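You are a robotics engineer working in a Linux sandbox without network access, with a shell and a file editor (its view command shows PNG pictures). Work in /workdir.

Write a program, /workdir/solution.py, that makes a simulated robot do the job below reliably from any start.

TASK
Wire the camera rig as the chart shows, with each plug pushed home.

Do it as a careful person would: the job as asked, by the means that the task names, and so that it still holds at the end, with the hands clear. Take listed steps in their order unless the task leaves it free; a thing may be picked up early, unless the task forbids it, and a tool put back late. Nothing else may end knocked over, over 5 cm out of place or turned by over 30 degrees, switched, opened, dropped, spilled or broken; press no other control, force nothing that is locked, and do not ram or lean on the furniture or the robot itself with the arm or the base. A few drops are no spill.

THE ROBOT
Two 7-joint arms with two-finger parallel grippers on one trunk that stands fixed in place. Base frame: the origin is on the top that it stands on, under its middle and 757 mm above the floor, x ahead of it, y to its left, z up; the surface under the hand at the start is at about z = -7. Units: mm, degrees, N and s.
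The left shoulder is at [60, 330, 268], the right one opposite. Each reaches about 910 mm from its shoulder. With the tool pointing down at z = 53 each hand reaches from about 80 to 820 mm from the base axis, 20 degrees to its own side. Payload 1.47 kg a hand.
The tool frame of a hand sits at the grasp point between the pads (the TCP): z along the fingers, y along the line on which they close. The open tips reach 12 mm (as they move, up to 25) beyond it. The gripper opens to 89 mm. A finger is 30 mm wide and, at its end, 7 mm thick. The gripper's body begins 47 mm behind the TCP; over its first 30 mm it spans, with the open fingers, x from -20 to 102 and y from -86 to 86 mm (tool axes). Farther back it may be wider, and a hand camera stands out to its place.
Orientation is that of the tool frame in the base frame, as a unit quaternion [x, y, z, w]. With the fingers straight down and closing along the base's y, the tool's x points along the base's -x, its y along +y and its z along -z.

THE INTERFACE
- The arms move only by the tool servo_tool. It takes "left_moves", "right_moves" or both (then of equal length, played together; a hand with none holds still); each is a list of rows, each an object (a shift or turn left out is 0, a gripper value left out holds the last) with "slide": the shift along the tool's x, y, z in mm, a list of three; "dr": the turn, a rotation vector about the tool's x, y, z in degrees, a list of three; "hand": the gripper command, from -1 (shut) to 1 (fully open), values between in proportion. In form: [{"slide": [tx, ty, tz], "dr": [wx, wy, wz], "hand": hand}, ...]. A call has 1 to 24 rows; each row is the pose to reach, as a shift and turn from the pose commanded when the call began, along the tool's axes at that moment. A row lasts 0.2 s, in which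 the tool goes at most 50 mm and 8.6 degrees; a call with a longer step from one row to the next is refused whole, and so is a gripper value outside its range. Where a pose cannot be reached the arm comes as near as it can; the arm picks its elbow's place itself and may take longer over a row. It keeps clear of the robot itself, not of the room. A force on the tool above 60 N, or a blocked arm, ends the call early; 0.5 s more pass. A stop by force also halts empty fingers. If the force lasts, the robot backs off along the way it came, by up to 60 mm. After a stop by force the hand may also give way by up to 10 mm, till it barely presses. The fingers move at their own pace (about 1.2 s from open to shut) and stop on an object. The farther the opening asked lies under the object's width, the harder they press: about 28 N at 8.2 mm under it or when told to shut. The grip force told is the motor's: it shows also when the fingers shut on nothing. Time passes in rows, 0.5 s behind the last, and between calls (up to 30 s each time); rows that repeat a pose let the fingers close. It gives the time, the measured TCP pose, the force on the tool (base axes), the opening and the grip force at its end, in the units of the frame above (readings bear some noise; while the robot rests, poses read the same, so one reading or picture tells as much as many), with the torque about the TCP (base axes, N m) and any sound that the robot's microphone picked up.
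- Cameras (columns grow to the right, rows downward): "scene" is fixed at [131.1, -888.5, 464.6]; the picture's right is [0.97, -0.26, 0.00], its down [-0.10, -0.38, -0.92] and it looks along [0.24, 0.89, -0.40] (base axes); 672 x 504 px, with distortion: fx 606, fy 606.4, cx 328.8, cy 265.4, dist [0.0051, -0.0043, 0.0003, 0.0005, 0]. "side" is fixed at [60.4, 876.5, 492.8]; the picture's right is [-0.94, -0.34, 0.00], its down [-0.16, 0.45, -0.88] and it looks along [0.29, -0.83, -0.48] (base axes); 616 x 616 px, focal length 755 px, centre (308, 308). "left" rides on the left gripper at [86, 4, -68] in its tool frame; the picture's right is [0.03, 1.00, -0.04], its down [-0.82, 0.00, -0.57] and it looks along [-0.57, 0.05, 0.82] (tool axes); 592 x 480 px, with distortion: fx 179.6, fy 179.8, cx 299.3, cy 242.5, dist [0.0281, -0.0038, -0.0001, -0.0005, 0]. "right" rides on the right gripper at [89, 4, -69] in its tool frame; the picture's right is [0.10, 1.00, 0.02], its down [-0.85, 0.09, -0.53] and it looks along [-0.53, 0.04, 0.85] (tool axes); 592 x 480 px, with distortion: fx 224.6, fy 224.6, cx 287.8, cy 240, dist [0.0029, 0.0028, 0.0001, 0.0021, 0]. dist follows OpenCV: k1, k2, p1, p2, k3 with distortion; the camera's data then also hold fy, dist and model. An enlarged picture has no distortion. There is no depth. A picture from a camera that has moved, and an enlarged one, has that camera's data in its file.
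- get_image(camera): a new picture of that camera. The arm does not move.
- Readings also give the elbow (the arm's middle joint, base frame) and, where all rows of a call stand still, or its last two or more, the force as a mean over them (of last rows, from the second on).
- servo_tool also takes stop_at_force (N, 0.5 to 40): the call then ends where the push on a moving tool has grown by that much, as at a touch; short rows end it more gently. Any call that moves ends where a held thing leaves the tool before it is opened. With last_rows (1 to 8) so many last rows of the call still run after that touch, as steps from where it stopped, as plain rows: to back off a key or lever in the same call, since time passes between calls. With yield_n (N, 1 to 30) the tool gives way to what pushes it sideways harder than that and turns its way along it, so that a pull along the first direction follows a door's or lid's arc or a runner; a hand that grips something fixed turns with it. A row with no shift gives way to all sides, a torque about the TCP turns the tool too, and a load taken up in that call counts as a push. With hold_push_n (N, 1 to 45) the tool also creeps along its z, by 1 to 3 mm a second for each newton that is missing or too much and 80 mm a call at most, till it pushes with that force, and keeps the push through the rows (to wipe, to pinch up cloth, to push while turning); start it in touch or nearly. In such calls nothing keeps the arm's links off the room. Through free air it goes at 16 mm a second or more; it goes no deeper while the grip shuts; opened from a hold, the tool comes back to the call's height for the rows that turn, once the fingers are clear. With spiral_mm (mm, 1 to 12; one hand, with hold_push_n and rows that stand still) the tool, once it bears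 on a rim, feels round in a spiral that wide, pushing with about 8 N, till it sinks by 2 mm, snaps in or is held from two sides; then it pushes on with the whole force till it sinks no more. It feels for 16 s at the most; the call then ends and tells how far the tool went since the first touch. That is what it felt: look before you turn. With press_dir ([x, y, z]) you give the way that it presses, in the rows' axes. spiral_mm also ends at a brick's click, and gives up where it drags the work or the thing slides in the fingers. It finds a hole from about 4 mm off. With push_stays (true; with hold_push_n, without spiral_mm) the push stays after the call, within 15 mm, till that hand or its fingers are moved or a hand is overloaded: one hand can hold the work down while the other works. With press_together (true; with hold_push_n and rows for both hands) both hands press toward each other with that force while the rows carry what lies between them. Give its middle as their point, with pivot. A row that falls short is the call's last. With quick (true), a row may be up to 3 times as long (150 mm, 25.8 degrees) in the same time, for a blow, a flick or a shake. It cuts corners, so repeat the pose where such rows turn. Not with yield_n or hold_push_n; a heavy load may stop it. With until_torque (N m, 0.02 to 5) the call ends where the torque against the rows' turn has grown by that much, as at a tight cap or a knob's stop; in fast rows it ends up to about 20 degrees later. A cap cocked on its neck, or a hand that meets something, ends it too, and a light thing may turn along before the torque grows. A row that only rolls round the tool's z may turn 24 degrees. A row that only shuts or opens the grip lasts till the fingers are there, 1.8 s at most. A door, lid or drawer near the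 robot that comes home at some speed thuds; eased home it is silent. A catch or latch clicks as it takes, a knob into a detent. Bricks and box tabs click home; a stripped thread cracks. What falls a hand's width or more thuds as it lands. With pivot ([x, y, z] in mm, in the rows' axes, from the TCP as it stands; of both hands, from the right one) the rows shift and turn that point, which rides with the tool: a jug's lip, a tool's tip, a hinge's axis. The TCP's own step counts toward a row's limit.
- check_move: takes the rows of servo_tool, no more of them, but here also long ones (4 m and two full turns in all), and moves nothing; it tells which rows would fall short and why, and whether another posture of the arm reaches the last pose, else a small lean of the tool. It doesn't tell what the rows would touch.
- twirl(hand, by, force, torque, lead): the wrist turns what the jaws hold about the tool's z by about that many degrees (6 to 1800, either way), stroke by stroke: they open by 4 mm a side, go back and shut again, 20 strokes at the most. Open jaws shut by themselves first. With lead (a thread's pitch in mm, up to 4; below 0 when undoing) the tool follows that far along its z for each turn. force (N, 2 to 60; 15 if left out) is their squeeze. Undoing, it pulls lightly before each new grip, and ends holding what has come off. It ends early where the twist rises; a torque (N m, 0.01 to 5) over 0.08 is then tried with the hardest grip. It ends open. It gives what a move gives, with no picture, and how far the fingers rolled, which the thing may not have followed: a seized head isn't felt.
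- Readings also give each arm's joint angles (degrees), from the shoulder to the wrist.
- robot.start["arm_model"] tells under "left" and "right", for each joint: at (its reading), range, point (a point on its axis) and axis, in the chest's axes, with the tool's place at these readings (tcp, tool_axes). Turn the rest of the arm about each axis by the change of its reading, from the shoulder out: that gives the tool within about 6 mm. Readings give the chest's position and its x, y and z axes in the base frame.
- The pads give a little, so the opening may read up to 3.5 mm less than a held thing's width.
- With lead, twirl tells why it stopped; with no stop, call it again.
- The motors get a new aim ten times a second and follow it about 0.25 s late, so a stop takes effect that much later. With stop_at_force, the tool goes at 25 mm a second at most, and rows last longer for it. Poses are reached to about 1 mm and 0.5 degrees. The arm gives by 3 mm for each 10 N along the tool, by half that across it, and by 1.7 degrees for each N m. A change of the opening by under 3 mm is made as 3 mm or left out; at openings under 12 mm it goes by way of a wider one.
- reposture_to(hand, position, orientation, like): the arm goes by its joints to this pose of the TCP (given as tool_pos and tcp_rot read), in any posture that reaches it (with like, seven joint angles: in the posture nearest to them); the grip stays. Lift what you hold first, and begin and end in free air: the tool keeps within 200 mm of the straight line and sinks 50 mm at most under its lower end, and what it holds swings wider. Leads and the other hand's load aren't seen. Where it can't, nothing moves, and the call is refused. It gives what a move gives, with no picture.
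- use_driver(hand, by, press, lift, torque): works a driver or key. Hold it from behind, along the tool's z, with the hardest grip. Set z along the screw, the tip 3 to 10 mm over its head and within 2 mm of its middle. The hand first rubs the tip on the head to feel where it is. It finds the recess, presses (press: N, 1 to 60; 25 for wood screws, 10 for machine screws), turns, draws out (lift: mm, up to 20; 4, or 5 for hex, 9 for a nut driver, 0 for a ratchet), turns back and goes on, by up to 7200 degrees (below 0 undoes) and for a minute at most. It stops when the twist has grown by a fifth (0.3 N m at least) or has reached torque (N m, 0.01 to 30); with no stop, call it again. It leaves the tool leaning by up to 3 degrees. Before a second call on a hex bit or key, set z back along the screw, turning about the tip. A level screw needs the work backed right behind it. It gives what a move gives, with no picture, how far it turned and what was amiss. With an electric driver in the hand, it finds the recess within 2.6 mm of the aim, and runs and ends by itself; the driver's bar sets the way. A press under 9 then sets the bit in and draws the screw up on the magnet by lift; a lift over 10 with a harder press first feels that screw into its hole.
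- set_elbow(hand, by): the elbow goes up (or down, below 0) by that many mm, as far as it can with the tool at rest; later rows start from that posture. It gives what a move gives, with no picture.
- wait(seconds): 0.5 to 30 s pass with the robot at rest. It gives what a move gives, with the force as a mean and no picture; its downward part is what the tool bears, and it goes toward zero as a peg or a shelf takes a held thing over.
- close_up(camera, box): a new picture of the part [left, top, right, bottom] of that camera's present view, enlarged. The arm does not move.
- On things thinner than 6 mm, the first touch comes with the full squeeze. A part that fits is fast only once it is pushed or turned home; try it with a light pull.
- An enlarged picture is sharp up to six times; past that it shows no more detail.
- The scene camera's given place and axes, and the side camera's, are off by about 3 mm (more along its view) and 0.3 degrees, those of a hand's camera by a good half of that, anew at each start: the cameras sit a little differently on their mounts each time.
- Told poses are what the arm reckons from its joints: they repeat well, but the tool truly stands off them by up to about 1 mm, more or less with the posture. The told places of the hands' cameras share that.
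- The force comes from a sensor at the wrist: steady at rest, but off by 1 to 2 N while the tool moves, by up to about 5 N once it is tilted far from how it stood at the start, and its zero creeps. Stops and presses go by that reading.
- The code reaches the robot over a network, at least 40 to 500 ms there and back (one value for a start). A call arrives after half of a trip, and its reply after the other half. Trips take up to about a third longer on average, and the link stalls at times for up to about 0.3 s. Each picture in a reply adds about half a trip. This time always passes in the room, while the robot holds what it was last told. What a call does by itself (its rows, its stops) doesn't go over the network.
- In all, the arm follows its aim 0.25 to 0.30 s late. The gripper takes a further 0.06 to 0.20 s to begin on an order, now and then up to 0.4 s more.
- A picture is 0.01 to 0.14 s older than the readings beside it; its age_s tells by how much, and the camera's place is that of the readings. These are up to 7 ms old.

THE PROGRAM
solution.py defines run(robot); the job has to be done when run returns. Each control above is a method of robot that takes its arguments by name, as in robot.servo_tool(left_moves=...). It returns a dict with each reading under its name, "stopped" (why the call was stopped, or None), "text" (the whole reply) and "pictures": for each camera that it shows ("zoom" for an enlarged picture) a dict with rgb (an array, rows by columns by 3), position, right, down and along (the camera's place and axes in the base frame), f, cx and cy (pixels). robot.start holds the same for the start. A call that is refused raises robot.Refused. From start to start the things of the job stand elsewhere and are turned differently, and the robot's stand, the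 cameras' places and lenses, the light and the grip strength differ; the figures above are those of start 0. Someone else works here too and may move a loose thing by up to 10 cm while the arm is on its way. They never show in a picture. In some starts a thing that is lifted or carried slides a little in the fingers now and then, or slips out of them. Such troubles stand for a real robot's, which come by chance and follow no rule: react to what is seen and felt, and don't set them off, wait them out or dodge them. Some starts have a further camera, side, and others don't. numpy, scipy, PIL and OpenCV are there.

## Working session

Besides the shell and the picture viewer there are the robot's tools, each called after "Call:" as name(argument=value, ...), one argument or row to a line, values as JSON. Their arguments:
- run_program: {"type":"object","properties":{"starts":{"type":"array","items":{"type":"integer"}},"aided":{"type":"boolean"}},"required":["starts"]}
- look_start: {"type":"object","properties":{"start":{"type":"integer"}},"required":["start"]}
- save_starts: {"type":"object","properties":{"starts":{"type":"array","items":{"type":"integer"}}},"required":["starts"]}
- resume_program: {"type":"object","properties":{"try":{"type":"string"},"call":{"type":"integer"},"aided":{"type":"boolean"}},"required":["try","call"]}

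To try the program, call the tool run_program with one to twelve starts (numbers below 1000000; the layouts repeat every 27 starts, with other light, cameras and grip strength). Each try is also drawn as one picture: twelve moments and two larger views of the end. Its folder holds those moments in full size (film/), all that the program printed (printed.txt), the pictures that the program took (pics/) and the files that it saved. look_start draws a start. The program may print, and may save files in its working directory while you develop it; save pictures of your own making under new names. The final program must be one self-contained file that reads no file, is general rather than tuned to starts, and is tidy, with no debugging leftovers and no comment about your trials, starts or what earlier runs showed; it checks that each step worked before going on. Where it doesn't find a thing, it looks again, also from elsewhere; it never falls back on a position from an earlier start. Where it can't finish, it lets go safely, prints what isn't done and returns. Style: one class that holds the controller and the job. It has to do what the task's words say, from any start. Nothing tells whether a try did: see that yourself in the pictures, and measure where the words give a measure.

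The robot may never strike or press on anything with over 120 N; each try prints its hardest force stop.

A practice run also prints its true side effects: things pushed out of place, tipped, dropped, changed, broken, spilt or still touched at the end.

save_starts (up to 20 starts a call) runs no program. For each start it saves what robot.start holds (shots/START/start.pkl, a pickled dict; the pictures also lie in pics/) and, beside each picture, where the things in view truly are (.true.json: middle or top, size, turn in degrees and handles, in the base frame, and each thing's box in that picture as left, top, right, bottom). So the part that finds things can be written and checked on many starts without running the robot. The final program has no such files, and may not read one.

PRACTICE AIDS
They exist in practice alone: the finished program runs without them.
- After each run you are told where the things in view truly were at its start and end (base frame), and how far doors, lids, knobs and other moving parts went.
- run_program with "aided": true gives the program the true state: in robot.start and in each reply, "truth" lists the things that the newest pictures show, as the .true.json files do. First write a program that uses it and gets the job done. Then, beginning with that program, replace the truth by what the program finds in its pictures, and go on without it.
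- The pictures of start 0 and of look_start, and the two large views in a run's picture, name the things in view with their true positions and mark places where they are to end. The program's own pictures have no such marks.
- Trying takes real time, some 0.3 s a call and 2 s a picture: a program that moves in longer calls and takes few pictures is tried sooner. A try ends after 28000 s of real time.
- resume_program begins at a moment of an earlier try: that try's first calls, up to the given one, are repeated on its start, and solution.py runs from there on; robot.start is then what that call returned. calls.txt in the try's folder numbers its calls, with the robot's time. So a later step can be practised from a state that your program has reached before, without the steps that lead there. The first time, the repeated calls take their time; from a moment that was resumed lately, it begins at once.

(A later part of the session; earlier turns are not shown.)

Call:
run_program(
  starts=[9,11,15,16,17,18],
  aided=true,
)

```text
start 9: the program ran to its end; ended at 85 s after 50 calls; force stops 0; side effects: rig black lead a is still touched; picture: runs/011_start9/film.png
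truly, at the start (base frame, mm): red lead middle [305.0, 376.0, 3.0]; red plug middle [427.0, 344.0, 5.0], turned -124.0 degrees; red plug middle [413.0, 287.0, 5.0], turned -123.0 degrees; blue lead middle [270.0, 411.0, 1.0]; blue plug middle [348.0, 513.0, 4.0], turned -58.0 degrees; blue plug middle [395.0, 439.0, 4.0], turned -58.0 degrees; black lead middle [314.0, 154.0, 1.0]; black plug middle [432.0, 204.0, 5.0], turned -87.0 degrees; black plug middle [437.0, 116.0, 5.0], turned -87.0 degrees; green lead middle [212.0, -21.0, 1.0]; green plug middle [328.0, -30.0, 4.0], turned -85.0 degrees; green plug middle [340.0, 4.0, 4.0], turned -87.0 degrees; white lead middle [306.0, 144.0, 2.0]; white plug middle [392.0, 36.0, 4.0], turned -130.0 degrees; white plug middle [443.0, 174.0, 4.0], turned -101.0 degrees; yellow lead middle [256.0, -302.0, 1.0]
truly, at the end (base frame, mm): red lead middle [305.0, 376.0, 3.0]; red plug middle [427.0, 344.0, 5.0], turned -124.0 degrees; red plug middle [413.0, 287.0, 5.0], turned -123.0 degrees; blue lead middle [270.0, 411.0, 1.0]; blue plug middle [348.0, 513.0, 4.0], turned -58.0 degrees; blue plug middle [395.0, 439.0, 4.0], turned -58.0 degrees; black lead middle [314.0, 154.0, 1.0]; black plug middle [432.0, 204.0, 5.0], turned -87.0 degrees; black plug middle [437.0, 116.0, 5.0], turned -87.0 degrees; green lead middle [212.0, -21.0, 1.0]; green plug middle [328.0, -30.0, 4.0], turned -85.0 degrees; green plug middle [340.0, 4.0, 4.0], turned -87.0 degrees; white lead middle [308.0, 143.0, 2.0]; white plug middle [392.0, 36.0, 4.0], turned -130.0 degrees; white plug middle [447.0, 174.0, 4.0], turned -98.0 degrees; yellow lead middle [256.0, -302.0, 1.0]
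 1362, in wire
    self.plug_in(plug, socket)
    ~~~~~~~~~~~~^^^^^^^^^^^^^^
  File "solution.py", line 1492, in method
    _D['where'].append(name); r = fn(self, *a, **k); _D['where'].pop()
                                  ~~^^^^^^^^^^^^^^^
  File "solution.py", line 1295, in plug_in
    way = self.fetch(plug, socket)
  File "solution.py", line 1492, in method
    _D['where'].append(name); r = fn(self, *a, **k); _D['where'].pop()
                                  ~~^^^^^^^^^^^^^^^
  File "solution.py", line 1174, in fetch
    start = (landing - way.grip)[:3] @ turn(landing[3])[:, 0] + FINGER_WIDTH / 2
             ^^^^^^^
NameError: name 'landing' is not defined. Did you mean: 'landings'?

start 11: the program ran to its end; ended at 79 s after 50 calls; force stops 0; side effects: rig green lead b is still touched; picture: runs/011_start11/film.png
truly, at the start (base frame, mm): red lead middle [315.0, 355.0, 1.0]; red plug middle [440.0, 349.0, 4.0], turned -114.0 degrees; red plug middle [442.0, 301.0, 4.0], turned -96.0 degrees; blue lead middle [364.0, 450.0, 0.0]; blue plug middle [447.0, 541.0, 4.0], turned -58.0 degrees; blue plug middle [504.0, 446.0, 4.0], turned -82.0 degrees; black lead middle [314.0, 203.0, 0.0]; black plug middle [422.0, 247.0, 4.0], turned -100.0 degrees; black plug middle [446.0, 145.0, 4.0], turned -98.0 degrees; green lead middle [201.0, -89.0, 1.0]; green plug middle [319.0, -122.0, 4.0], turned -78.0 degrees; green plug middle [321.0, -68.0, 4.0], turned -116.0 degrees; white lead middle [327.0, 18.0, 0.0]; white plug middle [443.0, -36.0, 4.0], turned -85.0 degrees; white plug middle [440.0, 90.0, 4.0], turned -42.0 degrees; yellow lead middle [210.0, -191.0, 0.0]
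truly, at the end (base frame, mm): red lead middle [315.0, 355.0, 1.0]; red plug middle [440.0, 349.0, 4.0], turned -114.0 degrees; red plug middle [442.0, 301.0, 4.0], turned -96.0 degrees; blue lead middle [364.0, 450.0, 0.0]; blue plug middle [447.0, 541.0, 4.0], turned -58.0 degrees; blue plug middle [504.0, 446.0, 4.0], turned -82.0 degrees; black lead middle [314.0, 203.0, 0.0]; black plug middle [422.0, 247.0, 4.0], turned -100.0 degrees; black plug middle [446.0, 145.0, 4.0], turned -98.0 degrees; green lead middle [201.0, -89.0, 1.0]; green plug middle [319.0, -122.0, 4.0], turned -78.0 degrees; green plug middle [321.0, -68.0, 4.0], turned -115.0 degrees; white lead middle [327.0, 18.0, 0.0]; white plug middle [443.0, -36.0, 4.0], turned -85.0 degrees; white plug middle [440.0, 90.0, 4.0], turned -42.0 degrees; yellow lead middle [210.0, -191.0, 0.0]
 1362, in wire
    self.plug_in(plug, socket)
    ~~~~~~~~~~~~^^^^^^^^^^^^^^
  File "solution.py", line 1492, in method
    _D['where'].append(name); r = fn(self, *a, **k); _D['where'].pop()
                                  ~~^^^^^^^^^^^^^^^
  File "solution.py", line 1295, in plug_in
    way = self.fetch(plug, socket)
  File "solution.py", line 1492, in method
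    _D['where'].append(name); r = fn(self, *a, **k); _D['where'].pop()
                                  ~~^^^^^^^^^^^^^^^
  File "solution.py", line 1174, in fetch
    start = (landing - way.grip)[:3] @ turn(landing[3])[:, 0] + FINGER_WIDTH / 2
             ^^^^^^^
NameError: name 'landing' is not defined. Did you mean: 'landings'?

start 15: the program ran to its end; ended at 73 s after 47 calls; force stops 0; side effects: rig red lead a is still touched; picture: runs/011_start15/film.png
truly, at the start (base frame, mm): red lead middle [203.0, 122.0, 1.0]; red plug middle [295.0, 180.0, 4.0], turned -96.0 degrees; red plug middle [362.0, 102.0, 4.0], turned -85.0 degrees; blue lead middle [273.0, 391.0, 1.0]; blue plug middle [414.0, 400.0, 4.0], turned -129.0 degrees; blue plug middle [338.0, 268.0, 4.0], turned -129.0 degrees; black lead middle [296.0, 23.0, 1.0]; black plug middle [421.0, 43.0, 4.0], turned -85.0 degrees; black plug middle [379.0, -88.0, 4.0], turned -126.0 degrees; green lead middle [193.0, -196.0, 1.0]; green plug middle [302.0, -176.0, 4.0], turned -72.0 degrees; green plug middle [300.0, -105.0, 5.0], turned -52.0 degrees; white lead middle [293.0, -98.0, 1.0]; white plug middle [420.0, -118.0, 4.0], turned -79.0 degrees; white plug middle [403.0, -32.0, 4.0], turned -79.0 degrees; yellow lead middle [292.0, -285.0, 1.0]
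truly, at the end (base frame, mm): red lead middle [203.0, 122.0, 1.0]; red plug middle [295.0, 179.0, 4.0], turned -97.0 degrees; red plug middle [362.0, 102.0, 4.0], turned -85.0 degrees; blue lead middle [273.0, 391.0, 1.0]; blue plug middle [414.0, 400.0, 4.0], turned -129.0 degrees; blue plug middle [338.0, 268.0, 4.0], turned -129.0 degrees; black lead middle [296.0, 23.0, 1.0]; black plug middle [421.0, 43.0, 4.0], turned -85.0 degrees; black plug middle [379.0, -88.0, 4.0], turned -126.0 degrees; green lead middle [193.0, -196.0, 1.0]; green plug middle [302.0, -176.0, 4.0], turned -72.0 degrees; green plug middle [300.0, -105.0, 5.0], turned -52.0 degrees; white lead middle [293.0, -98.0, 1.0]; white plug middle [420.0, -118.0, 4.0], turned -79.0 degrees; white plug middle [403.0, -32.0, 4.0], turned -79.0 degrees; yellow lead middle [292.0, -285.0, 1.0]
 1362, in wire
    self.plug_in(plug, socket)
    ~~~~~~~~~~~~^^^^^^^^^^^^^^
  File "solution.py", line 1492, in method
    _D['where'].append(name); r = fn(self, *a, **k); _D['where'].pop()
                                  ~~^^^^^^^^^^^^^^^
  File "solution.py", line 1295, in plug_in
    way = self.fetch(plug, socket)
  File "solution.py", line 1492, in method
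    _D['where'].append(name); r = fn(self, *a, **k); _D['where'].pop()
                                  ~~^^^^^^^^^^^^^^^
  File "solution.py", line 1174, in fetch
    start = (landing - way.grip)[:3] @ turn(landing[3])[:, 0] + FINGER_WIDTH / 2
             ^^^^^^^
NameError: name 'landing' is not defined. Did you mean: 'landings'?

start 16: the program ran to its end; ended at 80 s after 48 calls; force stops 0; side effects: rig green lead b is still touched; picture: runs/011_start16/film.png
truly, at the start (base frame, mm): red lead middle [261.0, 224.0, 1.0]; red plug middle [391.0, 267.0, 4.0], turned -90.0 degrees; red plug middle [391.0, 180.0, 4.0], turned -90.0 degrees; blue lead middle [220.0, 477.0, 1.0]; blue plug middle [332.0, 535.0, 4.0], turned -77.0 degrees; blue plug middle [346.0, 460.0, 4.0], turned -82.0 degrees; black lead middle [299.0, 158.0, 2.0]; black plug middle [425.0, 209.0, 4.0], turned -97.0 degrees; black plug middle [384.0, 153.0, 4.0], turned -42.0 degrees; green lead middle [290.0, -166.0, 1.0]; green plug middle [443.0, -148.0, 4.0], turned -72.0 degrees; green plug middle [353.0, -78.0, 4.0], turned -65.0 degrees; white lead middle [312.0, 27.0, 1.0]; white plug middle [414.0, -49.0, 4.0], turned -98.0 degrees; white plug middle [443.0, 54.0, 4.0], turned -113.0 degrees; yellow lead middle [333.0, -311.0, 1.0]
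truly, at the end (base frame, mm): red lead middle [261.0, 224.0, 1.0]; red plug middle [391.0, 267.0, 4.0], turned -90.0 degrees; red plug middle [391.0, 180.0, 4.0], turned -90.0 degrees; blue lead middle [220.0, 477.0, 1.0]; blue plug middle [332.0, 535.0, 4.0], turned -77.0 degrees; blue plug middle [346.0, 460.0, 4.0], turned -82.0 degrees; black lead middle [299.0, 158.0, 2.0]; black plug middle [425.0, 209.0, 4.0], turned -97.0 degrees; black plug middle [384.0, 153.0, 4.0], turned -42.0 degrees; green lead middle [290.0, -167.0, 1.0]; green plug middle [443.0, -148.0, 4.0], turned -72.0 degrees; green plug middle [353.0, -79.0, 4.0], turned -66.0 degrees; white lead middle [312.0, 27.0, 1.0]; white plug middle [414.0, -49.0, 4.0], turned -98.0 degrees; white plug middle [443.0, 54.0, 4.0], turned -113.0 degrees; yellow lead middle [333.0, -311.0, 1.0]
 1362, in wire
    self.plug_in(plug, socket)
    ~~~~~~~~~~~~^^^^^^^^^^^^^^
  File "solution.py", line 1492, in method
    _D['where'].append(name); r = fn(self, *a, **k); _D['where'].pop()
                                  ~~^^^^^^^^^^^^^^^
  File "solution.py", line 1295, in plug_in
    way = self.fetch(plug, socket)
  File "solution.py", line 1492, in method
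    _D['where'].append(name); r = fn(self, *a, **k); _D['where'].pop()
                                  ~~^^^^^^^^^^^^^^^
  File "solution.py", line 1174, in fetch
    start = (landing - way.grip)[:3] @ turn(landing[3])[:, 0] + FINGER_WIDTH / 2
             ^^^^^^^
NameError: name 'landing' is not defined. Did you mean: 'landings'?

start 17: the program ran to its end; ended at 66 s after 48 calls; force stops 0; side effects: rig white lead a is still touched; picture: runs/011_start17/film.png
truly, at the start (base frame, mm): red lead middle [256.0, 215.0, -6.0]; red plug middle [391.0, 237.0, -2.0], turned -111.0 degrees; red plug middle [377.0, 151.0, -2.0], turned -102.0 degrees; blue lead middle [275.0, 330.0, -6.0]; blue plug middle [379.0, 381.0, -2.0], turned -47.0 degrees; blue plug middle [402.0, 308.0, -2.0], turned -91.0 degrees; black lead middle [320.0, -39.0, -5.0]; black plug middle [395.0, 78.0, -2.0], turned -53.0 degrees; black plug middle [450.0, -34.0, -2.0], turned -46.0 degrees; green lead middle [329.0, -164.0, -6.0]; green plug middle [417.0, -270.0, -2.0], turned -140.0 degrees; green plug middle [418.0, -218.0, -2.0], turned -155.0 degrees; white lead middle [302.0, -49.0, -5.0]; white plug middle [422.0, -136.0, -2.0], turned -125.0 degrees; white plug middle [410.0, -34.0, -2.0], turned -106.0 degrees; yellow lead middle [257.0, -429.0, -6.0]
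truly, at the end (base frame, mm): red lead middle [256.0, 215.0, -6.0]; red plug middle [391.0, 237.0, -2.0], turned -111.0 degrees; red plug middle [377.0, 151.0, -2.0], turned -102.0 degrees; blue lead middle [275.0, 330.0, -6.0]; blue plug middle [379.0, 381.0, -2.0], turned -47.0 degrees; blue plug middle [402.0, 308.0, -2.0], turned -91.0 degrees; black lead middle [320.0, -39.0, -5.0]; black plug middle [395.0, 78.0, -2.0], turned -53.0 degrees; black plug middle [450.0, -34.0, -2.0], turned -46.0 degrees; green lead middle [329.0, -164.0, -6.0]; green plug middle [417.0, -270.0, -2.0], turned -140.0 degrees; green plug middle [418.0, -218.0, -2.0], turned -155.0 degrees; white lead middle [302.0, -49.0, -5.0]; white plug middle [422.0, -136.0, -2.0], turned -125.0 degrees; white plug middle [410.0, -34.0, -2.0], turned -106.0 degrees; yellow lead middle [257.0, -429.0, -6.0]
 1362, in wire
    self.plug_in(plug, socket)
    ~~~~~~~~~~~~^^^^^^^^^^^^^^
  File "solution.py", line 1492, in method
    _D['where'].append(name); r = fn(self, *a, **k); _D['where'].pop()
                                  ~~^^^^^^^^^^^^^^^
  File "solution.py", line 1295, in plug_in
    way = self.fetch(plug, socket)
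  File "solution.py", line 1492, in method
    _D['where'].append(name); r = fn(self, *a, **k); _D['where'].pop()
                                  ~~^^^^^^^^^^^^^^^
  File "solution.py", line 1174, in fetch
    start = (landing - way.grip)[:3] @ turn(landing[3])[:, 0] + FINGER_WIDTH / 2
             ^^^^^^^
NameError: name 'landing' is not defined. Did you mean: 'landings'?

start 18: the program ran to its end; ended at 67 s after 48 calls; force stops 0; side effects: rig green lead a is still touched; picture: runs/011_start18/film.png
truly, at the start (base frame, mm): red lead middle [189.0, 121.0, 1.0]; red plug middle [321.0, 183.0, 5.0], turned -72.0 degrees; red plug middle [311.0, 100.0, 5.0], turned -62.0 degrees; blue lead middle [224.0, 379.0, 1.0]; blue plug middle [343.0, 423.0, 5.0], turned -115.0 degrees; blue plug middle [306.0, 235.0, 5.0], turned -151.0 degrees; black lead middle [256.0, 110.0, 2.0]; black plug middle [402.0, 136.0, 5.0], turned -97.0 degrees; black plug middle [339.0, 26.0, 5.0], turned -122.0 degrees; green lead middle [211.0, -216.0, 2.0]; green plug middle [351.0, -171.0, 5.0], turned -49.0 degrees; green plug middle [240.0, -88.0, 5.0], turned -54.0 degrees; white lead middle [308.0, -192.0, 1.0]; white plug middle [436.0, -204.0, 5.0], turned -76.0 degrees; white plug middle [414.0, -119.0, 5.0], turned -76.0 degrees; yellow lead middle [222.0, -353.0, 1.0]
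truly, at the end (base frame, mm): red lead middle [189.0, 121.0, 1.0]; red plug middle [321.0, 183.0, 5.0], turned -72.0 degrees; red plug middle [311.0, 100.0, 5.0], turned -62.0 degrees; blue lead middle [224.0, 379.0, 1.0]; blue plug middle [343.0, 423.0, 5.0], turned -115.0 degrees; blue plug middle [306.0, 235.0, 5.0], turned -151.0 degrees; black lead middle [256.0, 110.0, 2.0]; black plug middle [402.0, 136.0, 5.0], turned -97.0 degrees; black plug middle [339.0, 26.0, 5.0], turned -122.0 degrees; green lead middle [211.0, -216.0, 2.0]; green plug middle [351.0, -171.0, 5.0], turned -49.0 degrees; green plug middle [240.0, -88.0, 5.0], turned -54.0 degrees; white lead middle [308.0, -192.0, 1.0]; white plug middle [436.0, -204.0, 5.0], turned -76.0 degrees; white plug middle [414.0, -119.0, 5.0], turned -76.0 degrees; yellow lead middle [222.0, -353.0, 1.0]
 1362, in wire
    self.plug_in(plug, socket)
    ~~~~~~~~~~~~^^^^^^^^^^^^^^
  File "solution.py", line 1492, in method
    _D['where'].append(name); r = fn(self, *a, **k); _D['where'].pop()
                                  ~~^^^^^^^^^^^^^^^
  File "solution.py", line 1295, in plug_in
    way = self.fetch(plug, socket)
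  File "solution.py", line 1492, in method
    _D['where'].append(name); r = fn(self, *a, **k); _D['where'].pop()
                                  ~~^^^^^^^^^^^^^^^
  File "solution.py", line 1174, in fetch
    start = (landing - way.grip)[:3] @ turn(landing[3])[:, 0] + FINGER_WIDTH / 2
             ^^^^^^^
NameError: name 'landing' is not defined. Did you mean: 'landings'?
```

```bash
cd /workdir && cat build.sh && wc -l src/* && cat src/c_job.py
```

```text
#!/bin/sh
cd /workdir
if [ "$1" = final ]; then cat src/a_*.py src/b_*.py src/c_*.py > solution.py; else cat src/a_*.py src/b_*.py src/c_*.py src/z_debug.py > solution.py; fi
python -c "import ast;ast.parse(open('solution.py').read())" && (python -m pyflakes solution.py 2>/dev/null; wc -l solution.py)
  532 src/a_vision.py
  203 src/b_plan.py
  681 src/c_job.py
   99 src/z_debug.py
 1515 total


# ------------------------------------------------------------------------------------ the job

class RigWirer:
    """Drives the robot and does the job."""

    def __init__(self, robot):
        self.robot = robot
        self.reading = robot.start
        self.first_views = {hand: make_view(robot.start["pictures"][hand], *self.tool(hand)) for hand in HANDS}
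        self.mounts = {hand: np.zeros(6) for hand in HANDS}
        self.origin, self.yaw, self.scale = np.zeros(3), 0.0, 1.0
        self.colours = ()
        self.sockets = []
        self.phantoms = []
        self.misses = []
        self.goes = 0
        self.snapped = False
        self.pops = 0

    # Readings and motion.

    def tool(self, hand):
        return (np.array(self.reading[f"{hand}_tool_pos"], float),
                Rotation.from_quat(self.reading[f"{hand}_tcp_rot"]).as_matrix())

    def pose(self, hand):
        tcp, tool = self.tool(hand)
        wrist = heading(tcp[:2] - SHOULDER[hand]) + SIDE[hand] * (self.reading[f"{hand}_joint angles"][6] + 180)
        return wound(make_pose(tcp, *angles(tool @ FINGERS_DOWN)), wrist)

    def force(self, hand):
        """The force on the tool, in the rig's axes."""
        return np.array(self.reading[f"{hand}_ft_force"]) @ turn(self.yaw)

    def opening(self, hand):
        return self.reading[f"{hand}_gripper_width"]

    def is_holding(self, hand):
        return self.opening(hand) > 1.0 and self.reading[f"{hand}_gripper_force"] > 8.0

    def has(self, hand, *widths):
        """Whether the fingers have stopped on something of one of these widths."""
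        return any(abs(self.opening(hand) - width * self.scale) < 1.8 for width in widths)

    def ask(self, control, **arguments):
        """Calls one of the robot's controls and listens for plugs that go home or come out."""
        reply = getattr(self.robot, control)(**arguments)
        sounds = " ".join(line for line in reply["text"].splitlines() if line.startswith("heard"))
        self.snapped = sounds.rfind("snap") > sounds.rfind("pop") or self.snapped
        self.pops += sounds.count("pop")
        return reply

    def servo(self, hand, rows, **options):
        self.reading = self.ask("servo_tool", **{f"{hand}_moves": rows}, **options)

    def rows(self, hand, poses):
        tcp, tool = self.tool(hand)
        return [{"slide": ((pose[:3] - tcp) @ tool).tolist(),
                 "dr": Rotation.from_matrix(tool.T @ turn(*pose[3:]) @ FINGERS_DOWN).as_rotvec(degrees=True).tolist()}
                for pose in poses]

    def move(self, hand, *goals, pace=38.0, **options):
        """Goes through the goals and tells whether the hand got to the last one."""
        path = [self.pose(hand)]
        for goal in goals:
            path += waypoints(hand, path[-1], goal, pace)
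        for first in range(1, len(path), 22):
            self.servo(hand, self.rows(hand, path[first:first + 22]), **options)
            off = self.pose(hand) - path[first:first + 22][-1]
            if self.reading["stopped"] or np.linalg.norm(off[:3]) > 4 or np.linalg.norm(off[3:]) > 1.0:
                return not self.reading["stopped"] and np.abs(self.pose(hand) - path[-1]).max() < 3
        return True

    def can_reach(self, hand, *poses):
        return "fall short" not in self.ask("check_move", **{f"{hand}_moves": self.rows(hand, poses)})["text"]

    def set_fingers(self, hand, opening):
        self.servo(hand, [{"hand": float(np.clip(2 * opening / FULL_OPENING - 1, -1, 1))}])

    def travel(self, hand, goal):
        """Takes an empty hand over everything on the table to a pose."""
        start, high = self.pose(hand), self.origin[2] + HOVER_HEIGHT
        over = [at_height(pose, high) for pose in (start, goal) if pose[2] < high - 5]
        return self.move(hand, *over, goal)

    def park(self, hand):
        aside = make_pose([280, SIDE[hand] * 590, 280], SIDE[hand] * 60)
        if np.linalg.norm(self.pose(hand)[:3] - aside[:3]) > 20:
            self.travel(hand, aside)

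    def bring(self, hand, goal):
        self.park(OTHER[hand])
        return self.travel(hand, goal)

    # Looking.

    def picture(self, hand, points=None):
        """A view from a hand's camera, enlarged on the points if any are given."""
        tcp, tool = self.tool(hand)
        if points is None:
            picture = self.ask("get_image", camera=hand)["pictures"][hand]
        else:
            first = self.first_views[hand]
            pixels = project(first, first.tcp + (points - tcp) @ tool @ first.tool.T)
            size = np.array(first.rgb.shape[1::-1]) - 1
            low = np.clip(pixels.min(0), 0, size - 30)
            box = np.r_[low, np.clip(pixels.max(0), low + 30, size)].round().astype(int).tolist()
            picture = self.ask("close_up", camera=hand, box=box)["pictures"]["zoom"]
        return remount(make_view(picture, tcp, tool), self.mounts[hand])

    def from_rig(self, points):
        return self.origin + np.asarray(points, float) @ turn(self.yaw).T

    def in_rig(self, points):
        return (points - self.origin) @ turn(self.yaw)

    def rig_pose(self, depth, across, height, pitch=0.0):
        return make_pose(self.from_rig([depth, across, height]), self.yaw, pitch)

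    def is_mat(self, points):
        """Which points lie on the free mat between the rig and the robot's feet."""
        x, beside_foot = points[..., 0], np.abs(np.abs(points[..., 1]) - SHOULDER["left"][1]) > 90
        return (self.in_rig(points)[..., 0] < -4) & ((x > 150) | beside_foot & (x > 40))

    def find_rig(self):
        """Finds the rig roughly, from high above."""
        for ahead, aside, height in ((440, 180, 350), (390, 150, 400), (480, 230, 380)):
            for hand in sorted(HANDS, key=lambda hand: SIDE[hand] * self.pose(hand)[1]):
                self.move(hand, make_pose([ahead, SIDE[hand] * aside, height], 0, 10))
            score, origin, yaw = rough_rig([self.picture(hand) for hand in HANDS])
            if score > 0.7:
                self.origin, self.yaw = origin, yaw
                return True
        return False

    def calibrate(self, hand):
        """Finds how the hand's camera sits, from its open fingers against the mat."""
        for depth, across in ((-160, 240), (-130, 330), (-200, 170)):
            self.move(hand, self.rig_pose(depth, SIDE[hand] * across, 200, -20))
            tcp, tool = self.tool(hand)
            view = self.picture(hand, tcp + lattice([-17, 17], [-56, 56], [-20, 16]) @ tool.T)
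            error = mount_error(view, self.opening(hand))
            if error is not None:
                self.mounts[hand] = error
                return

    def read_chart(self):
        """Reads which lead goes in which row, through the open fingers."""
        strip = np.array([[[80 + 0.35 * z, y, z] for y in span(16, 2)] for z in np.arange(380, 125, -1.5)])
        for depth, height in ((-90, 290), (-140, 250)):
            for hand in HANDS:
                self.bring(hand, self.rig_pose(depth, 0, height, 25))
                points = self.from_rig(strip)
                self.colours = chart_colours(self.picture(hand, points.reshape(-1, 3)), points)
                if self.colours:
                    return True
        return False

    def face_views(self, hand, stands, across, back):
        """Views of a stretch of the rig's face from two places in front of it."""
        views = []
        for stand in stands:
            self.move(hand, self.rig_pose(-70 - back, SIDE[hand] * stand, 95 + back, 20))
            views.append(self.picture(hand, self.from_rig(lattice([0], SIDE[hand] * np.array(across), [5, 60]))))
        return views

    def measure_side(self, hand):
        """Measures the controller's sockets and those of the devices on this hand's side."""
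        self.park(OTHER[hand])
        for back in (0, 15, 30):
            ports = fit_ports(self.face_views(hand, (-45, 65), (-130, 130), back), self.origin, self.yaw)
            if ports:
                break
        else:
            return
        self.origin, self.yaw, self.scale = ports.places.mean(0) - SOCKET_HEIGHT * UP, ports.yaw, ports.scale
        devices = {row: None for row, place in enumerate(DEVICE_PLACES) if SIDE[hand] * place > 0}
        for back in (0, 15, 30):
            missing = [row for row, place in devices.items() if place is None]
            views = self.face_views(hand, (240 - back, 350), (170, 420), back) if missing else []
            for row in missing:
                guess = self.from_rig([0, DEVICE_PLACES[row], SOCKET_HEIGHT])
                devices[row] = fit_device_socket(views, guess, turn(self.yaw) * self.scale, SOCKET_KINDS[row])
        for row, place in devices.items():
            if place is not None:
                self.sockets += [Record(name=names[row], colour=self.colours[row], place=where, filled=False)
                                 for names, where in ((DEVICE_NAMES, place), (PORT_NAMES, ports.places[row]))]

    def overview(self, hand, aside=150.0, depth=-120.0):
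        """A plan of the mat on this hand's side, without the plugs that are home."""
        middle = self.in_rig(np.array([self.from_rig([depth, 0, 0])[0], 0, 0]))[1]
        self.bring(hand, self.rig_pose(depth, middle + SIDE[hand] * aside, 380, -9))
        edges = middle + SIDE[hand] * np.array([[-170, 230], [190, 600]])
        views = [self.picture(hand, self.from_rig(lattice([depth - 220, depth + 110], across, [0]))) for across in edges]
        plan = make_plan(views, self.origin + BODY_HEIGHT / 2 * UP, self.yaw, (depth - 280, 0),
                         (edges.min(), edges.max()), 0.8, self.is_mat)
        for socket in self.sockets:
            if socket.filled:
                erase(plan.shares[socket.colour], plan, flat(on_plan(plan, self.home_pose(socket))), -30, 20, 14)
        return plan

    def loose_plugs(self, plan, colour):
        """What looks like a lead's loose plugs in a plan, each with the run of its cord."""
        shunned = [plug.pose for plug in self.phantoms if plug.colour == colour]
        plugs = [plug for plug in find_plugs(plan, colour, self.scale)
                 if plug.score > 1.2 or all(distance(plug.pose, pose) > 12 for pose in shunned)]
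        for plug in plugs:
            plug.cord = trace_cord(plug)
            plug.score -= 0.2 * ramp(len(plug.cord), 12, 4)
        return sorted(plugs, key=lambda plug: -plug.score)[:len(self.open_sockets(colour))]

    def hidden_plugs(self, plan, colour):
        """Stand-ins for a lead's loose plugs, at those ends of its cord that lead to no filled socket."""
        seated = [on_plan(plan, self.home_pose(socket)) for socket in self.filled_sockets(colour)]
        ends = sorted(cord_ends(plan, colour), key=lambda end: -sum(distance(end.pose, pose) for pose in seated))
        return ends[:2 - len(seated)]

    def search(self, colour):
        """Looks from one place after another till a lead's loose plugs are found, or else an end of its cord."""
        sockets, plugs, plans = self.open_sockets(colour), [], []
        near = "left" if self.in_rig(sockets[0].place)[1] > 0 else "right"
        for aside, depth in ((150, -120), (40, -220), (380, -100)):
            for hand in (near, OTHER[near]):
                plans.append(self.overview(hand, aside, depth))
                for plug in self.loose_plugs(plans[-1], colour):
                    if all(distance(old.pose, plug.pose) > 11 or old.score < plug.score for old in plugs):
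                        plugs = [old for old in plugs if distance(old.pose, plug.pose) > 11] + [plug]
                plugs = sorted(plugs, key=lambda plug: -plug.score)[:len(sockets)]
                if len(plugs) == len(sockets) and plugs[-1].score > 0.95:
                    return plugs
            if plugs:
                return plugs
        ends = [end for plan in plans for end in self.hidden_plugs(plan, colour)]
        return sorted(ends, key=lambda end: -self.in_rig(end.pose[:3])[0] - CORD_STEP * len(end.cord))[:1]

    def view_of(self, hand, pose):
        return self.picture(hand, pose[:3] + lattice([-85, 60], [-50, 50], [0]) @ turn(pose[3]).T)

    def close_plan(self, view, pose):
        level = at_height(pose, self.origin[2] + BODY_HEIGHT / 2)
        return make_plan([view], level[:3], pose[3], (-100, 75), (-80, 80), 0.5, self.is_mat)

    def close_look(self, hand, plug):
        """The plug under the hand as it lies now, exactly and with what is round it; None if it isn't there."""
        views = [self.view_of(hand, plug.pose)]
        self.move(hand, min((shifted(self.pose(hand), left=side) for side in (-80, 80)),
                            key=lambda pose: strain(hand, pose) + self.in_rig(pose[:3])[0] / 200))
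        views.append(self.view_of(hand, plug.pose))
        plan = self.close_plan(views[0], plug.pose)
        near = [other for other in find_plugs(plan, plug.colour, self.scale) if distance(other.pose, plug.pose) < 25]
        for guess in sorted(near, key=lambda other: distance(other.pose, plug.pose))[:1] + [plug]:
            fit = fit_loose_plug(views, PLUGS[plug.colour], self.scale, guess.pose)
            if fit.seen > 0.3:
                if abs(fit.pose[4]) < 4 and fit.pose[2] < plan.corner[2] + 2.5:
                    fit.pose[:5] = on_plan(plan, fit.pose)[:5]
                exact = Record(colour=plug.colour, pose=fit.pose, plan=plan)
                exact.cord = trace_cord(exact)
                return exact
        return None

    def look_in_hand(self, way, kind):
        """The held plug's tip in the hand's axes, and its pitch; None if it doesn't sit well."""
        pose = self.pose(way.hand)
        axes = turn(*pose[3:])
        guess = make_pose(pose[:3] + axes @ way.middle, *pose[3:])
        view = self.picture(way.hand, guess[:3] + lattice([-40, 60], [-15, 15], [0]) @ axes.T)
        fit = fit_plug([view], kind, self.scale, guess, lattice(span(14, 1), [0], span(4, 2), [0], span(24, 3), [0]),
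                       np.array([4, 0.5, 1.2, 1, 6, 2]), held=True)
        middle, pitch = (fit.pose[:3] - pose[:3]) @ axes, fit.change[4]
        tip = middle + turn(*fit.change[3:])[:, 0] * (BODY_LENGTH / 2 + kind.pin) * self.scale
        well = fit.seen > 0.35 and -20 < pitch < 8 and 3 < middle[0] < 20 and self.has(way.hand, kind.width)
        return Record(tip=tip, pitch=pitch) if well else None

    def gap(self, socket):
        """How far a plug stands out of its socket, as seen from above; None if it doesn't show."""
        home, kind = self.home_pose(socket), PLUGS[socket.colour]
< truncated lines 289-407 >
...ach = self.slack(plug.colour, pose, way.behind) > 0 and strain(way.hand, pose) < 0.8
            if cost < best.cost and within_reach and self.clears_rig(pose, WIDE_OPENING):
                best = Record(cost=cost, pose=pose)
        return best.pose

    # Handling a plug.

    def fetch(self, plug, socket):
        """Grips a plug or its cord in the best way that works, and gives that way; None if it missed."""
        kind = PLUGS[plug.colour]
        for way in self.ways_to_take(plug, socket)[:8]:
            if not self.bring(way.hand, at_height(way.grip, self.origin[2] + HOVER_HEIGHT)):
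                continue
            if way.part == "cord":
                plan = self.close_plan(self.view_of(way.hand, shifted(way.grip, up=-TIP_REACH)), way.grip)
                found = find_cord(plan, plug.colour, flat(way.grip))
                if found is None:
                    continue
                exact, grip, width, wary = plug, self.cord_grip(found), CORD + 4, True
                cord = [flat(shifted(grip, ahead)) for ahead in span(20, 5)]
            else:
                exact = self.close_look(way.hand, plug)
                if exact is None:
                    break
                plan, cord, wary = exact.plan, exact.cord, is_overlaid(exact)
                if wary and not self.goes:
                    self.misses.append((way.part, exact.pose))
                    return None
                grip = self.body_grip(exact.pose) if way.part == "body" else self.corner_grip(exact.pose)
                roll = np.radians(exact.pose[5]) * (not kind.round)
                width = (kind.width * abs(np.cos(roll)) + BODY_HEIGHT * abs(np.sin(roll))) * self.scale
            way.grip = wound(grip, way.grip[3])
            options = [option for option in landings(plan, exact, cord, way.grip, width, wary)
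                       if self.clears_rig(*option)]
            if not options or not self.can_reach(way.hand, shifted(options[0][0], up=60), options[0][0], way.grip):
                continue
            if not self.grip(way, options, kind):
                self.misses.append((way.part, way.grip))
                return None
            if way.part != "cord":
                tcp, tool = self.tool(way.hand)
                way.middle = (exact.pose[:3] - tcp) @ tool @ FINGERS_DOWN * [1, 0, 1]
                start = (landing - way.grip)[:3] @ turn(landing[3])[:, 0] + FINGER_WIDTH / 2
                end = max(GRIP_BACK + BODY_LENGTH / 2 + kind.pin, start)
                crossed = covered(clutter(plan, exact, cord), plan, flat(way.grip), start, end, (-16, 16)) > 40
                way.back_out = kind.pin + 18 if crossed and way.part == "body" else 0
                if not self.has(way.hand, kind.width):
                    way.direct, way.roll = False, -50 * np.sign(exact.pose[5])
            return way
        self.phantoms.append(plug)
        self.misses.append(("body", plug.pose))
        return None

    def land(self, hand, landing, opening):
        """Lowers the open fingers to a pose or till they touch something, and tells how much higher they stay."""
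        self.set_fingers(hand, opening)
        high = self.pose(hand)[2] - landing[2]
        self.move(hand, *(shifted(landing, up=up) for up in (high, min(high, 60), 22)))
        self.move(hand, landing, pace=2.5, stop_at_force=TOUCH_FORCE)
        return max(0.0, self.pose(hand)[2] - landing[2])

    def grip(self, way, options, kind):
        """Puts the open fingers down where they can, slides them along the lead to the grip and shuts them."""
        hand = way.hand
        second = [option for option in options if distance(option[0], options[0][0]) > 18]
        for landing, opening in options[:1] + second[:1]:
            raised = self.land(hand, landing, opening)
            if raised > (3.0 if way.part == "cord" else 5.0):
                self.move(hand, shifted(landing, up=45))
                continue
            ahead = (way.grip - landing)[:3] @ turn(landing[3])[:, 0]
            if abs(ahead) > 1:
                self.move(hand, shifted(landing, ahead, up=raised), pace=5.0, stop_at_force=SNAG_FORCE)
            self.set_fingers(hand, 0)
            if self.has(hand, CORD) if way.part == "cord" else self.has(hand, kind.width, BODY_HEIGHT):
                return True
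            break
        self.let_go(hand, max(opening, self.opening(hand) + 6))
        return False

    def let_go(self, hand, opening):
        self.set_fingers(hand, opening)
        pose = self.pose(hand)
        self.move(hand, pose + np.r_[turn(*pose[3:])[:, 2] * 20, 0, 0, 0], pace=5.0, stop_at_force=2 * SNAG_FORCE)
        self.move(hand, at_height(self.pose(hand), self.origin[2] + HOVER_HEIGHT))

    def off_rig(self, pose, room):
        """The pose drawn back from the rig so far that there is that much room ahead of it."""
        return pose - np.r_[turn(self.yaw)[:, 0], 0, 0, 0] * max(0, self.in_rig(pose[:3])[0] + room)

    def draw_out(self, way, plug):
        """Slides a plug that was just gripped out from under cords and away from the rig."""
        start = self.pose(way.hand)
        lying = shifted(plug.pose, -way.back_out)
        goal = shifted(start + self.off_rig(lying, 70) - plug.pose, up=4)
        while strain(way.hand, goal) > 1 and distance(start, goal) > 2:
            goal = start + 0.7 * (goal - start)
        if distance(start, goal) > 2:
            self.move(way.hand, goal, pace=10.0, stop_at_force=DRAG_FORCE)

    def carry(self, hand, goal):
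        """Takes what the hand holds over the other leads to a pose; gives up if the lead is caught."""
        high, rest = max(self.origin[2] + CARRY_HEIGHT, goal[2]), self.force(hand)
        for _ in range(3):
            if self.move(hand, at_height(self.pose(hand), high), at_height(goal, high), goal, pace=20.0,
                         stop_at_force=SNAG_FORCE):
                return self.is_holding(hand)
            if not self.is_holding(hand) or np.linalg.norm(self.force(hand) - rest) > SNAG_FORCE:
                break
        return False

    def lay_down(self, hand, *places):
        """Puts what the hand holds on the mat, at the first of the places that the lead reaches, and lets go."""
        if self.is_holding(hand):
            any(self.carry(hand, shifted(place, up=12)) or not self.is_holding(hand) for place in places)
        if self.is_holding(hand):
            pose = self.off_rig(self.pose(hand), 75)
            self.move(hand, pose, shifted(self.on_mat(pose, WIDE_OPENING), up=1.5), pace=4.0, stop_at_force=SNAG_FORCE)
        self.let_go(hand, WIDE_OPENING)

    def push(self, hand, socket, line):
        """Pushes along a pose's line step by step, giving way to side forces, till the plug snaps home."""
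        rest, axes = self.force(hand), turn(self.yaw)
        for _ in range(30):
            force, pose = self.force(hand) - rest, self.pose(hand)
            room = ((socket.place - hand_outline(pose, 0)[:35]) @ axes)[:, 0].min()
            astray = np.linalg.norm(((pose - line)[:3] @ axes)[1:]) > 7
            if self.snapped or -force[0] > PUSH_FORCE or room < 2.5 or astray or not self.is_holding(hand):
                break
            step = np.clip(force * [0, 0.12, 0.3], -2, 2) + [3.0 if -force[0] < 30 else 2.0, 0, 0]
            self.servo(hand, self.rows(hand, [make_pose(pose[:3] + axes @ step, *line[3:])]))
        for _ in range(3):
            force = self.force(hand) - rest
            if np.linalg.norm(force) > 6:
                step = force * [0.22, 0.12, 0.25] + [0, 0, 0.08 * force[0]]
                self.servo(hand, self.rows(hand, [make_pose(self.pose(hand)[:3] + axes @ step, *line[3:])]))
        return self.snapped

    def insert(self, way, socket):
        """Brings the held plug to the socket, feels it in and pushes till it snaps."""
        hand, kind, seat = way.hand, PLUGS[socket.colour], self.seat_pose(socket, way.grip)
        stages = [shifted(seat, -kind.pin - back) for back in (55, 45, 35, 25, 15)]
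        stage = next((pose for pose in stages if stretch(hand, pose) > REACH[0]), stages[-1])
        if not self.carry(hand, stage):
            return False
        for _ in range(3):
            held = self.look_in_hand(way, kind)
            if held is None:
                return False
            pitch = max(-held.pitch, -6) if not -7 < held.pitch < 3 else 0.0
            mouth = make_pose(socket.place - turn(seat[3], pitch) @ held.tip, seat[3], pitch)
            self.move(hand, shifted(mouth, -6), pace=10.0, stop_at_force=SNAG_FORCE)
            if not self.move(hand, shifted(mouth, -4), shifted(mouth, 5), pace=1.0, stop_at_force=TOUCH_FORCE):
                inward = turn(self.yaw)[:, 0] @ self.tool(hand)[1]
                self.servo(hand, [{}] * 3, hold_push_n=DRAG_FORCE, spiral_mm=4, press_dir=inward.tolist())
            if self.push(hand, socket, mouth):
                return True
            self.move(hand, shifted(self.pose(hand), -kind.pin - 5), stage, pace=5.0)
        return False

    def plug_in(self, plug, socket):
        """One go at bringing a loose plug home, or else to a place from which that can be done."""
        self.snapped = False
        way = self.fetch(plug, socket)
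        if way is None:
            return
        if way.drag:
            self.move(way.hand, shifted(self.free_place(way, plug, socket), up=9), pace=10.0, stop_at_force=DRAG_FORCE)
            self.let_go(way.hand, 20)
            return
        self.draw_out(way, plug)
        start = self.pose(way.hand)
        if way.direct and self.insert(way, socket):
            socket.filled = True
            self.let_go(way.hand, PLUGS[plug.colour].width + 10)
            return
        self.lay_down(way.hand, self.free_place(way, plug, socket), start)
        if way.direct:
            self.misses.append((way.part, self.pose(way.hand)))

    def press_home(self, socket, gap):
        """Feels whether a plug is still in its socket and pushes it; True if it was found loose or gone."""
        (hand, seat), width = self.hand_for(socket), PLUGS[socket.colour].width
        grip, self.snapped = shifted(seat, -max(gap, 0)), False
        self.bring(hand, at_height(grip, self.origin[2] + HOVER_HEIGHT))
        self.set_fingers(hand, width + 10)
        self.move(hand, shifted(grip, up=30))
        self.move(hand, grip, pace=3.0, stop_at_force=DRAG_FORCE)
        if self.pose(hand)[2] < grip[2] + 4:
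            self.set_fingers(hand, 0)
            socket.filled = self.opening(hand) > width - 4
            if self.has(hand, width):
                self.push(hand, socket, grip)
        self.let_go(hand, width + 10)
        return self.snapped or not socket.filled

    def check_plugs(self):
        """Looks at each plug that went home, and feels for those that may have come loose."""
        gaps = [(self.gap(socket), socket) for socket in sorted(self.sockets, key=lambda socket: socket.place[1])
                if socket.filled]
        for gap, socket in sorted(gaps, key=lambda pair: -np.inf if pair[0] is None else -pair[0]):
            if gap is None or gap > 4 or self.pops > 0:
                self.pops -= self.press_home(socket, gap or 0.0)
        self.pops = 0

    # The job.

    def next_move(self, plugs, sockets):
        """The plug to take next and its socket, so that the lead is spread out and not crossed."""
        if len(plugs) < 2:
            return plugs[0], min(sockets, key=lambda socket: distance(socket.place, plugs[0].pose))
        right, left = plugs[::-1] if is_left_end(*plugs) else plugs

        def cost(plug, socket, other, side):
            apart = side * (self.in_rig(socket.place) - self.in_rig(other.pose[:3]))[1]
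            effort = min((way.cost for way in self.ways_to_take(plug, socket)), default=30)
            doubt = 150 * ramp(plug.score, 1.05, 0.8)
            return 12 * effort + doubt - min(apart, 130) + 0.2 * max(0, distance(socket.place, other.pose) - 250)

        moves = sorted([(right, sockets[0], left, -1), (left, sockets[1], right, 1)], key=lambda move: cost(*move))
        return moves[self.goes in (3, 4)][:2]

    def wire(self, colour):
        """Brings both plugs of a lead home, in a few goes each."""
        self.phantoms, self.misses, self.goes = [], [], 0
        while self.goes < 7 and self.open_sockets(colour):
            plugs = self.search(colour)
            if not plugs:
                return
            plug, socket = self.next_move(plugs, self.open_sockets(colour))
            self.plug_in(plug, socket)
            self.goes = 0 if socket.filled and not self.pops else self.goes + 1
            if self.pops:
                self.check_plugs()

    def choose_order(self):
        plans = [self.overview(hand) for hand in HANDS[::-1]]
        loops, plugs = {}, {}
        for device, port in zip(self.sockets[::2], self.sockets[1::2]):
            loops[device.colour] = hanging_loop((device.place, port.place), turn(self.yaw)[:, 0])
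            plugs[device.colour] = max((self.loose_plugs(plan, device.colour) for plan in plans), key=len)
        return lead_order(loops, plugs)

    def survey(self):
        """Finds the rig, reads the chart and measures the sockets."""
        if self.find_rig():
            for hand in HANDS:
                self.calibrate(hand)
            for hand in HANDS if self.read_chart() else ():
                self.measure_side(hand)

    def clear_hands(self):
        """Puts down whatever the hands hold and takes them aside."""
        for hand in HANDS:
            if self.is_holding(hand) and not self.snapped:
                self.lay_down(hand)
            elif self.pose(hand)[2] < self.origin[2] + CARRY_HEIGHT:
                self.let_go(hand, self.opening(hand) + 10)
            self.park(hand)

    def guarded(self, step, *arguments):
        """Does a step of the job; if the robot refuses it or a picture makes no sense, it clears the hands."""
        try:
            return step(*arguments)
        except (self.robot.Refused, ArithmeticError, LookupError, ValueError, cv2.error) as error:
            print(f"A step was broken off: {error}")
            return None if step == self.clear_hands else self.guarded(self.clear_hands)

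    def run(self):
        self.guarded(self.survey)
        order = (self.guarded(self.choose_order) or self.colours) if self.sockets else ()
        for _ in range(4):
            for colour in order:
                self.guarded(self.wire, colour)
            self.guarded(self.check_plugs)
            if all(socket.filled for socket in self.sockets):
                break
        self.guarded(self.clear_hands)
        done = [socket.name for socket in self.sockets if socket.filled]
        missing = [name for name in DEVICE_NAMES + PORT_NAMES if name not in done]
        print(f"Not done: no plug is home in {', '.join(missing)}." if missing else "All twelve plugs are home.")


def run(robot):
    RigWirer(robot).run()
```

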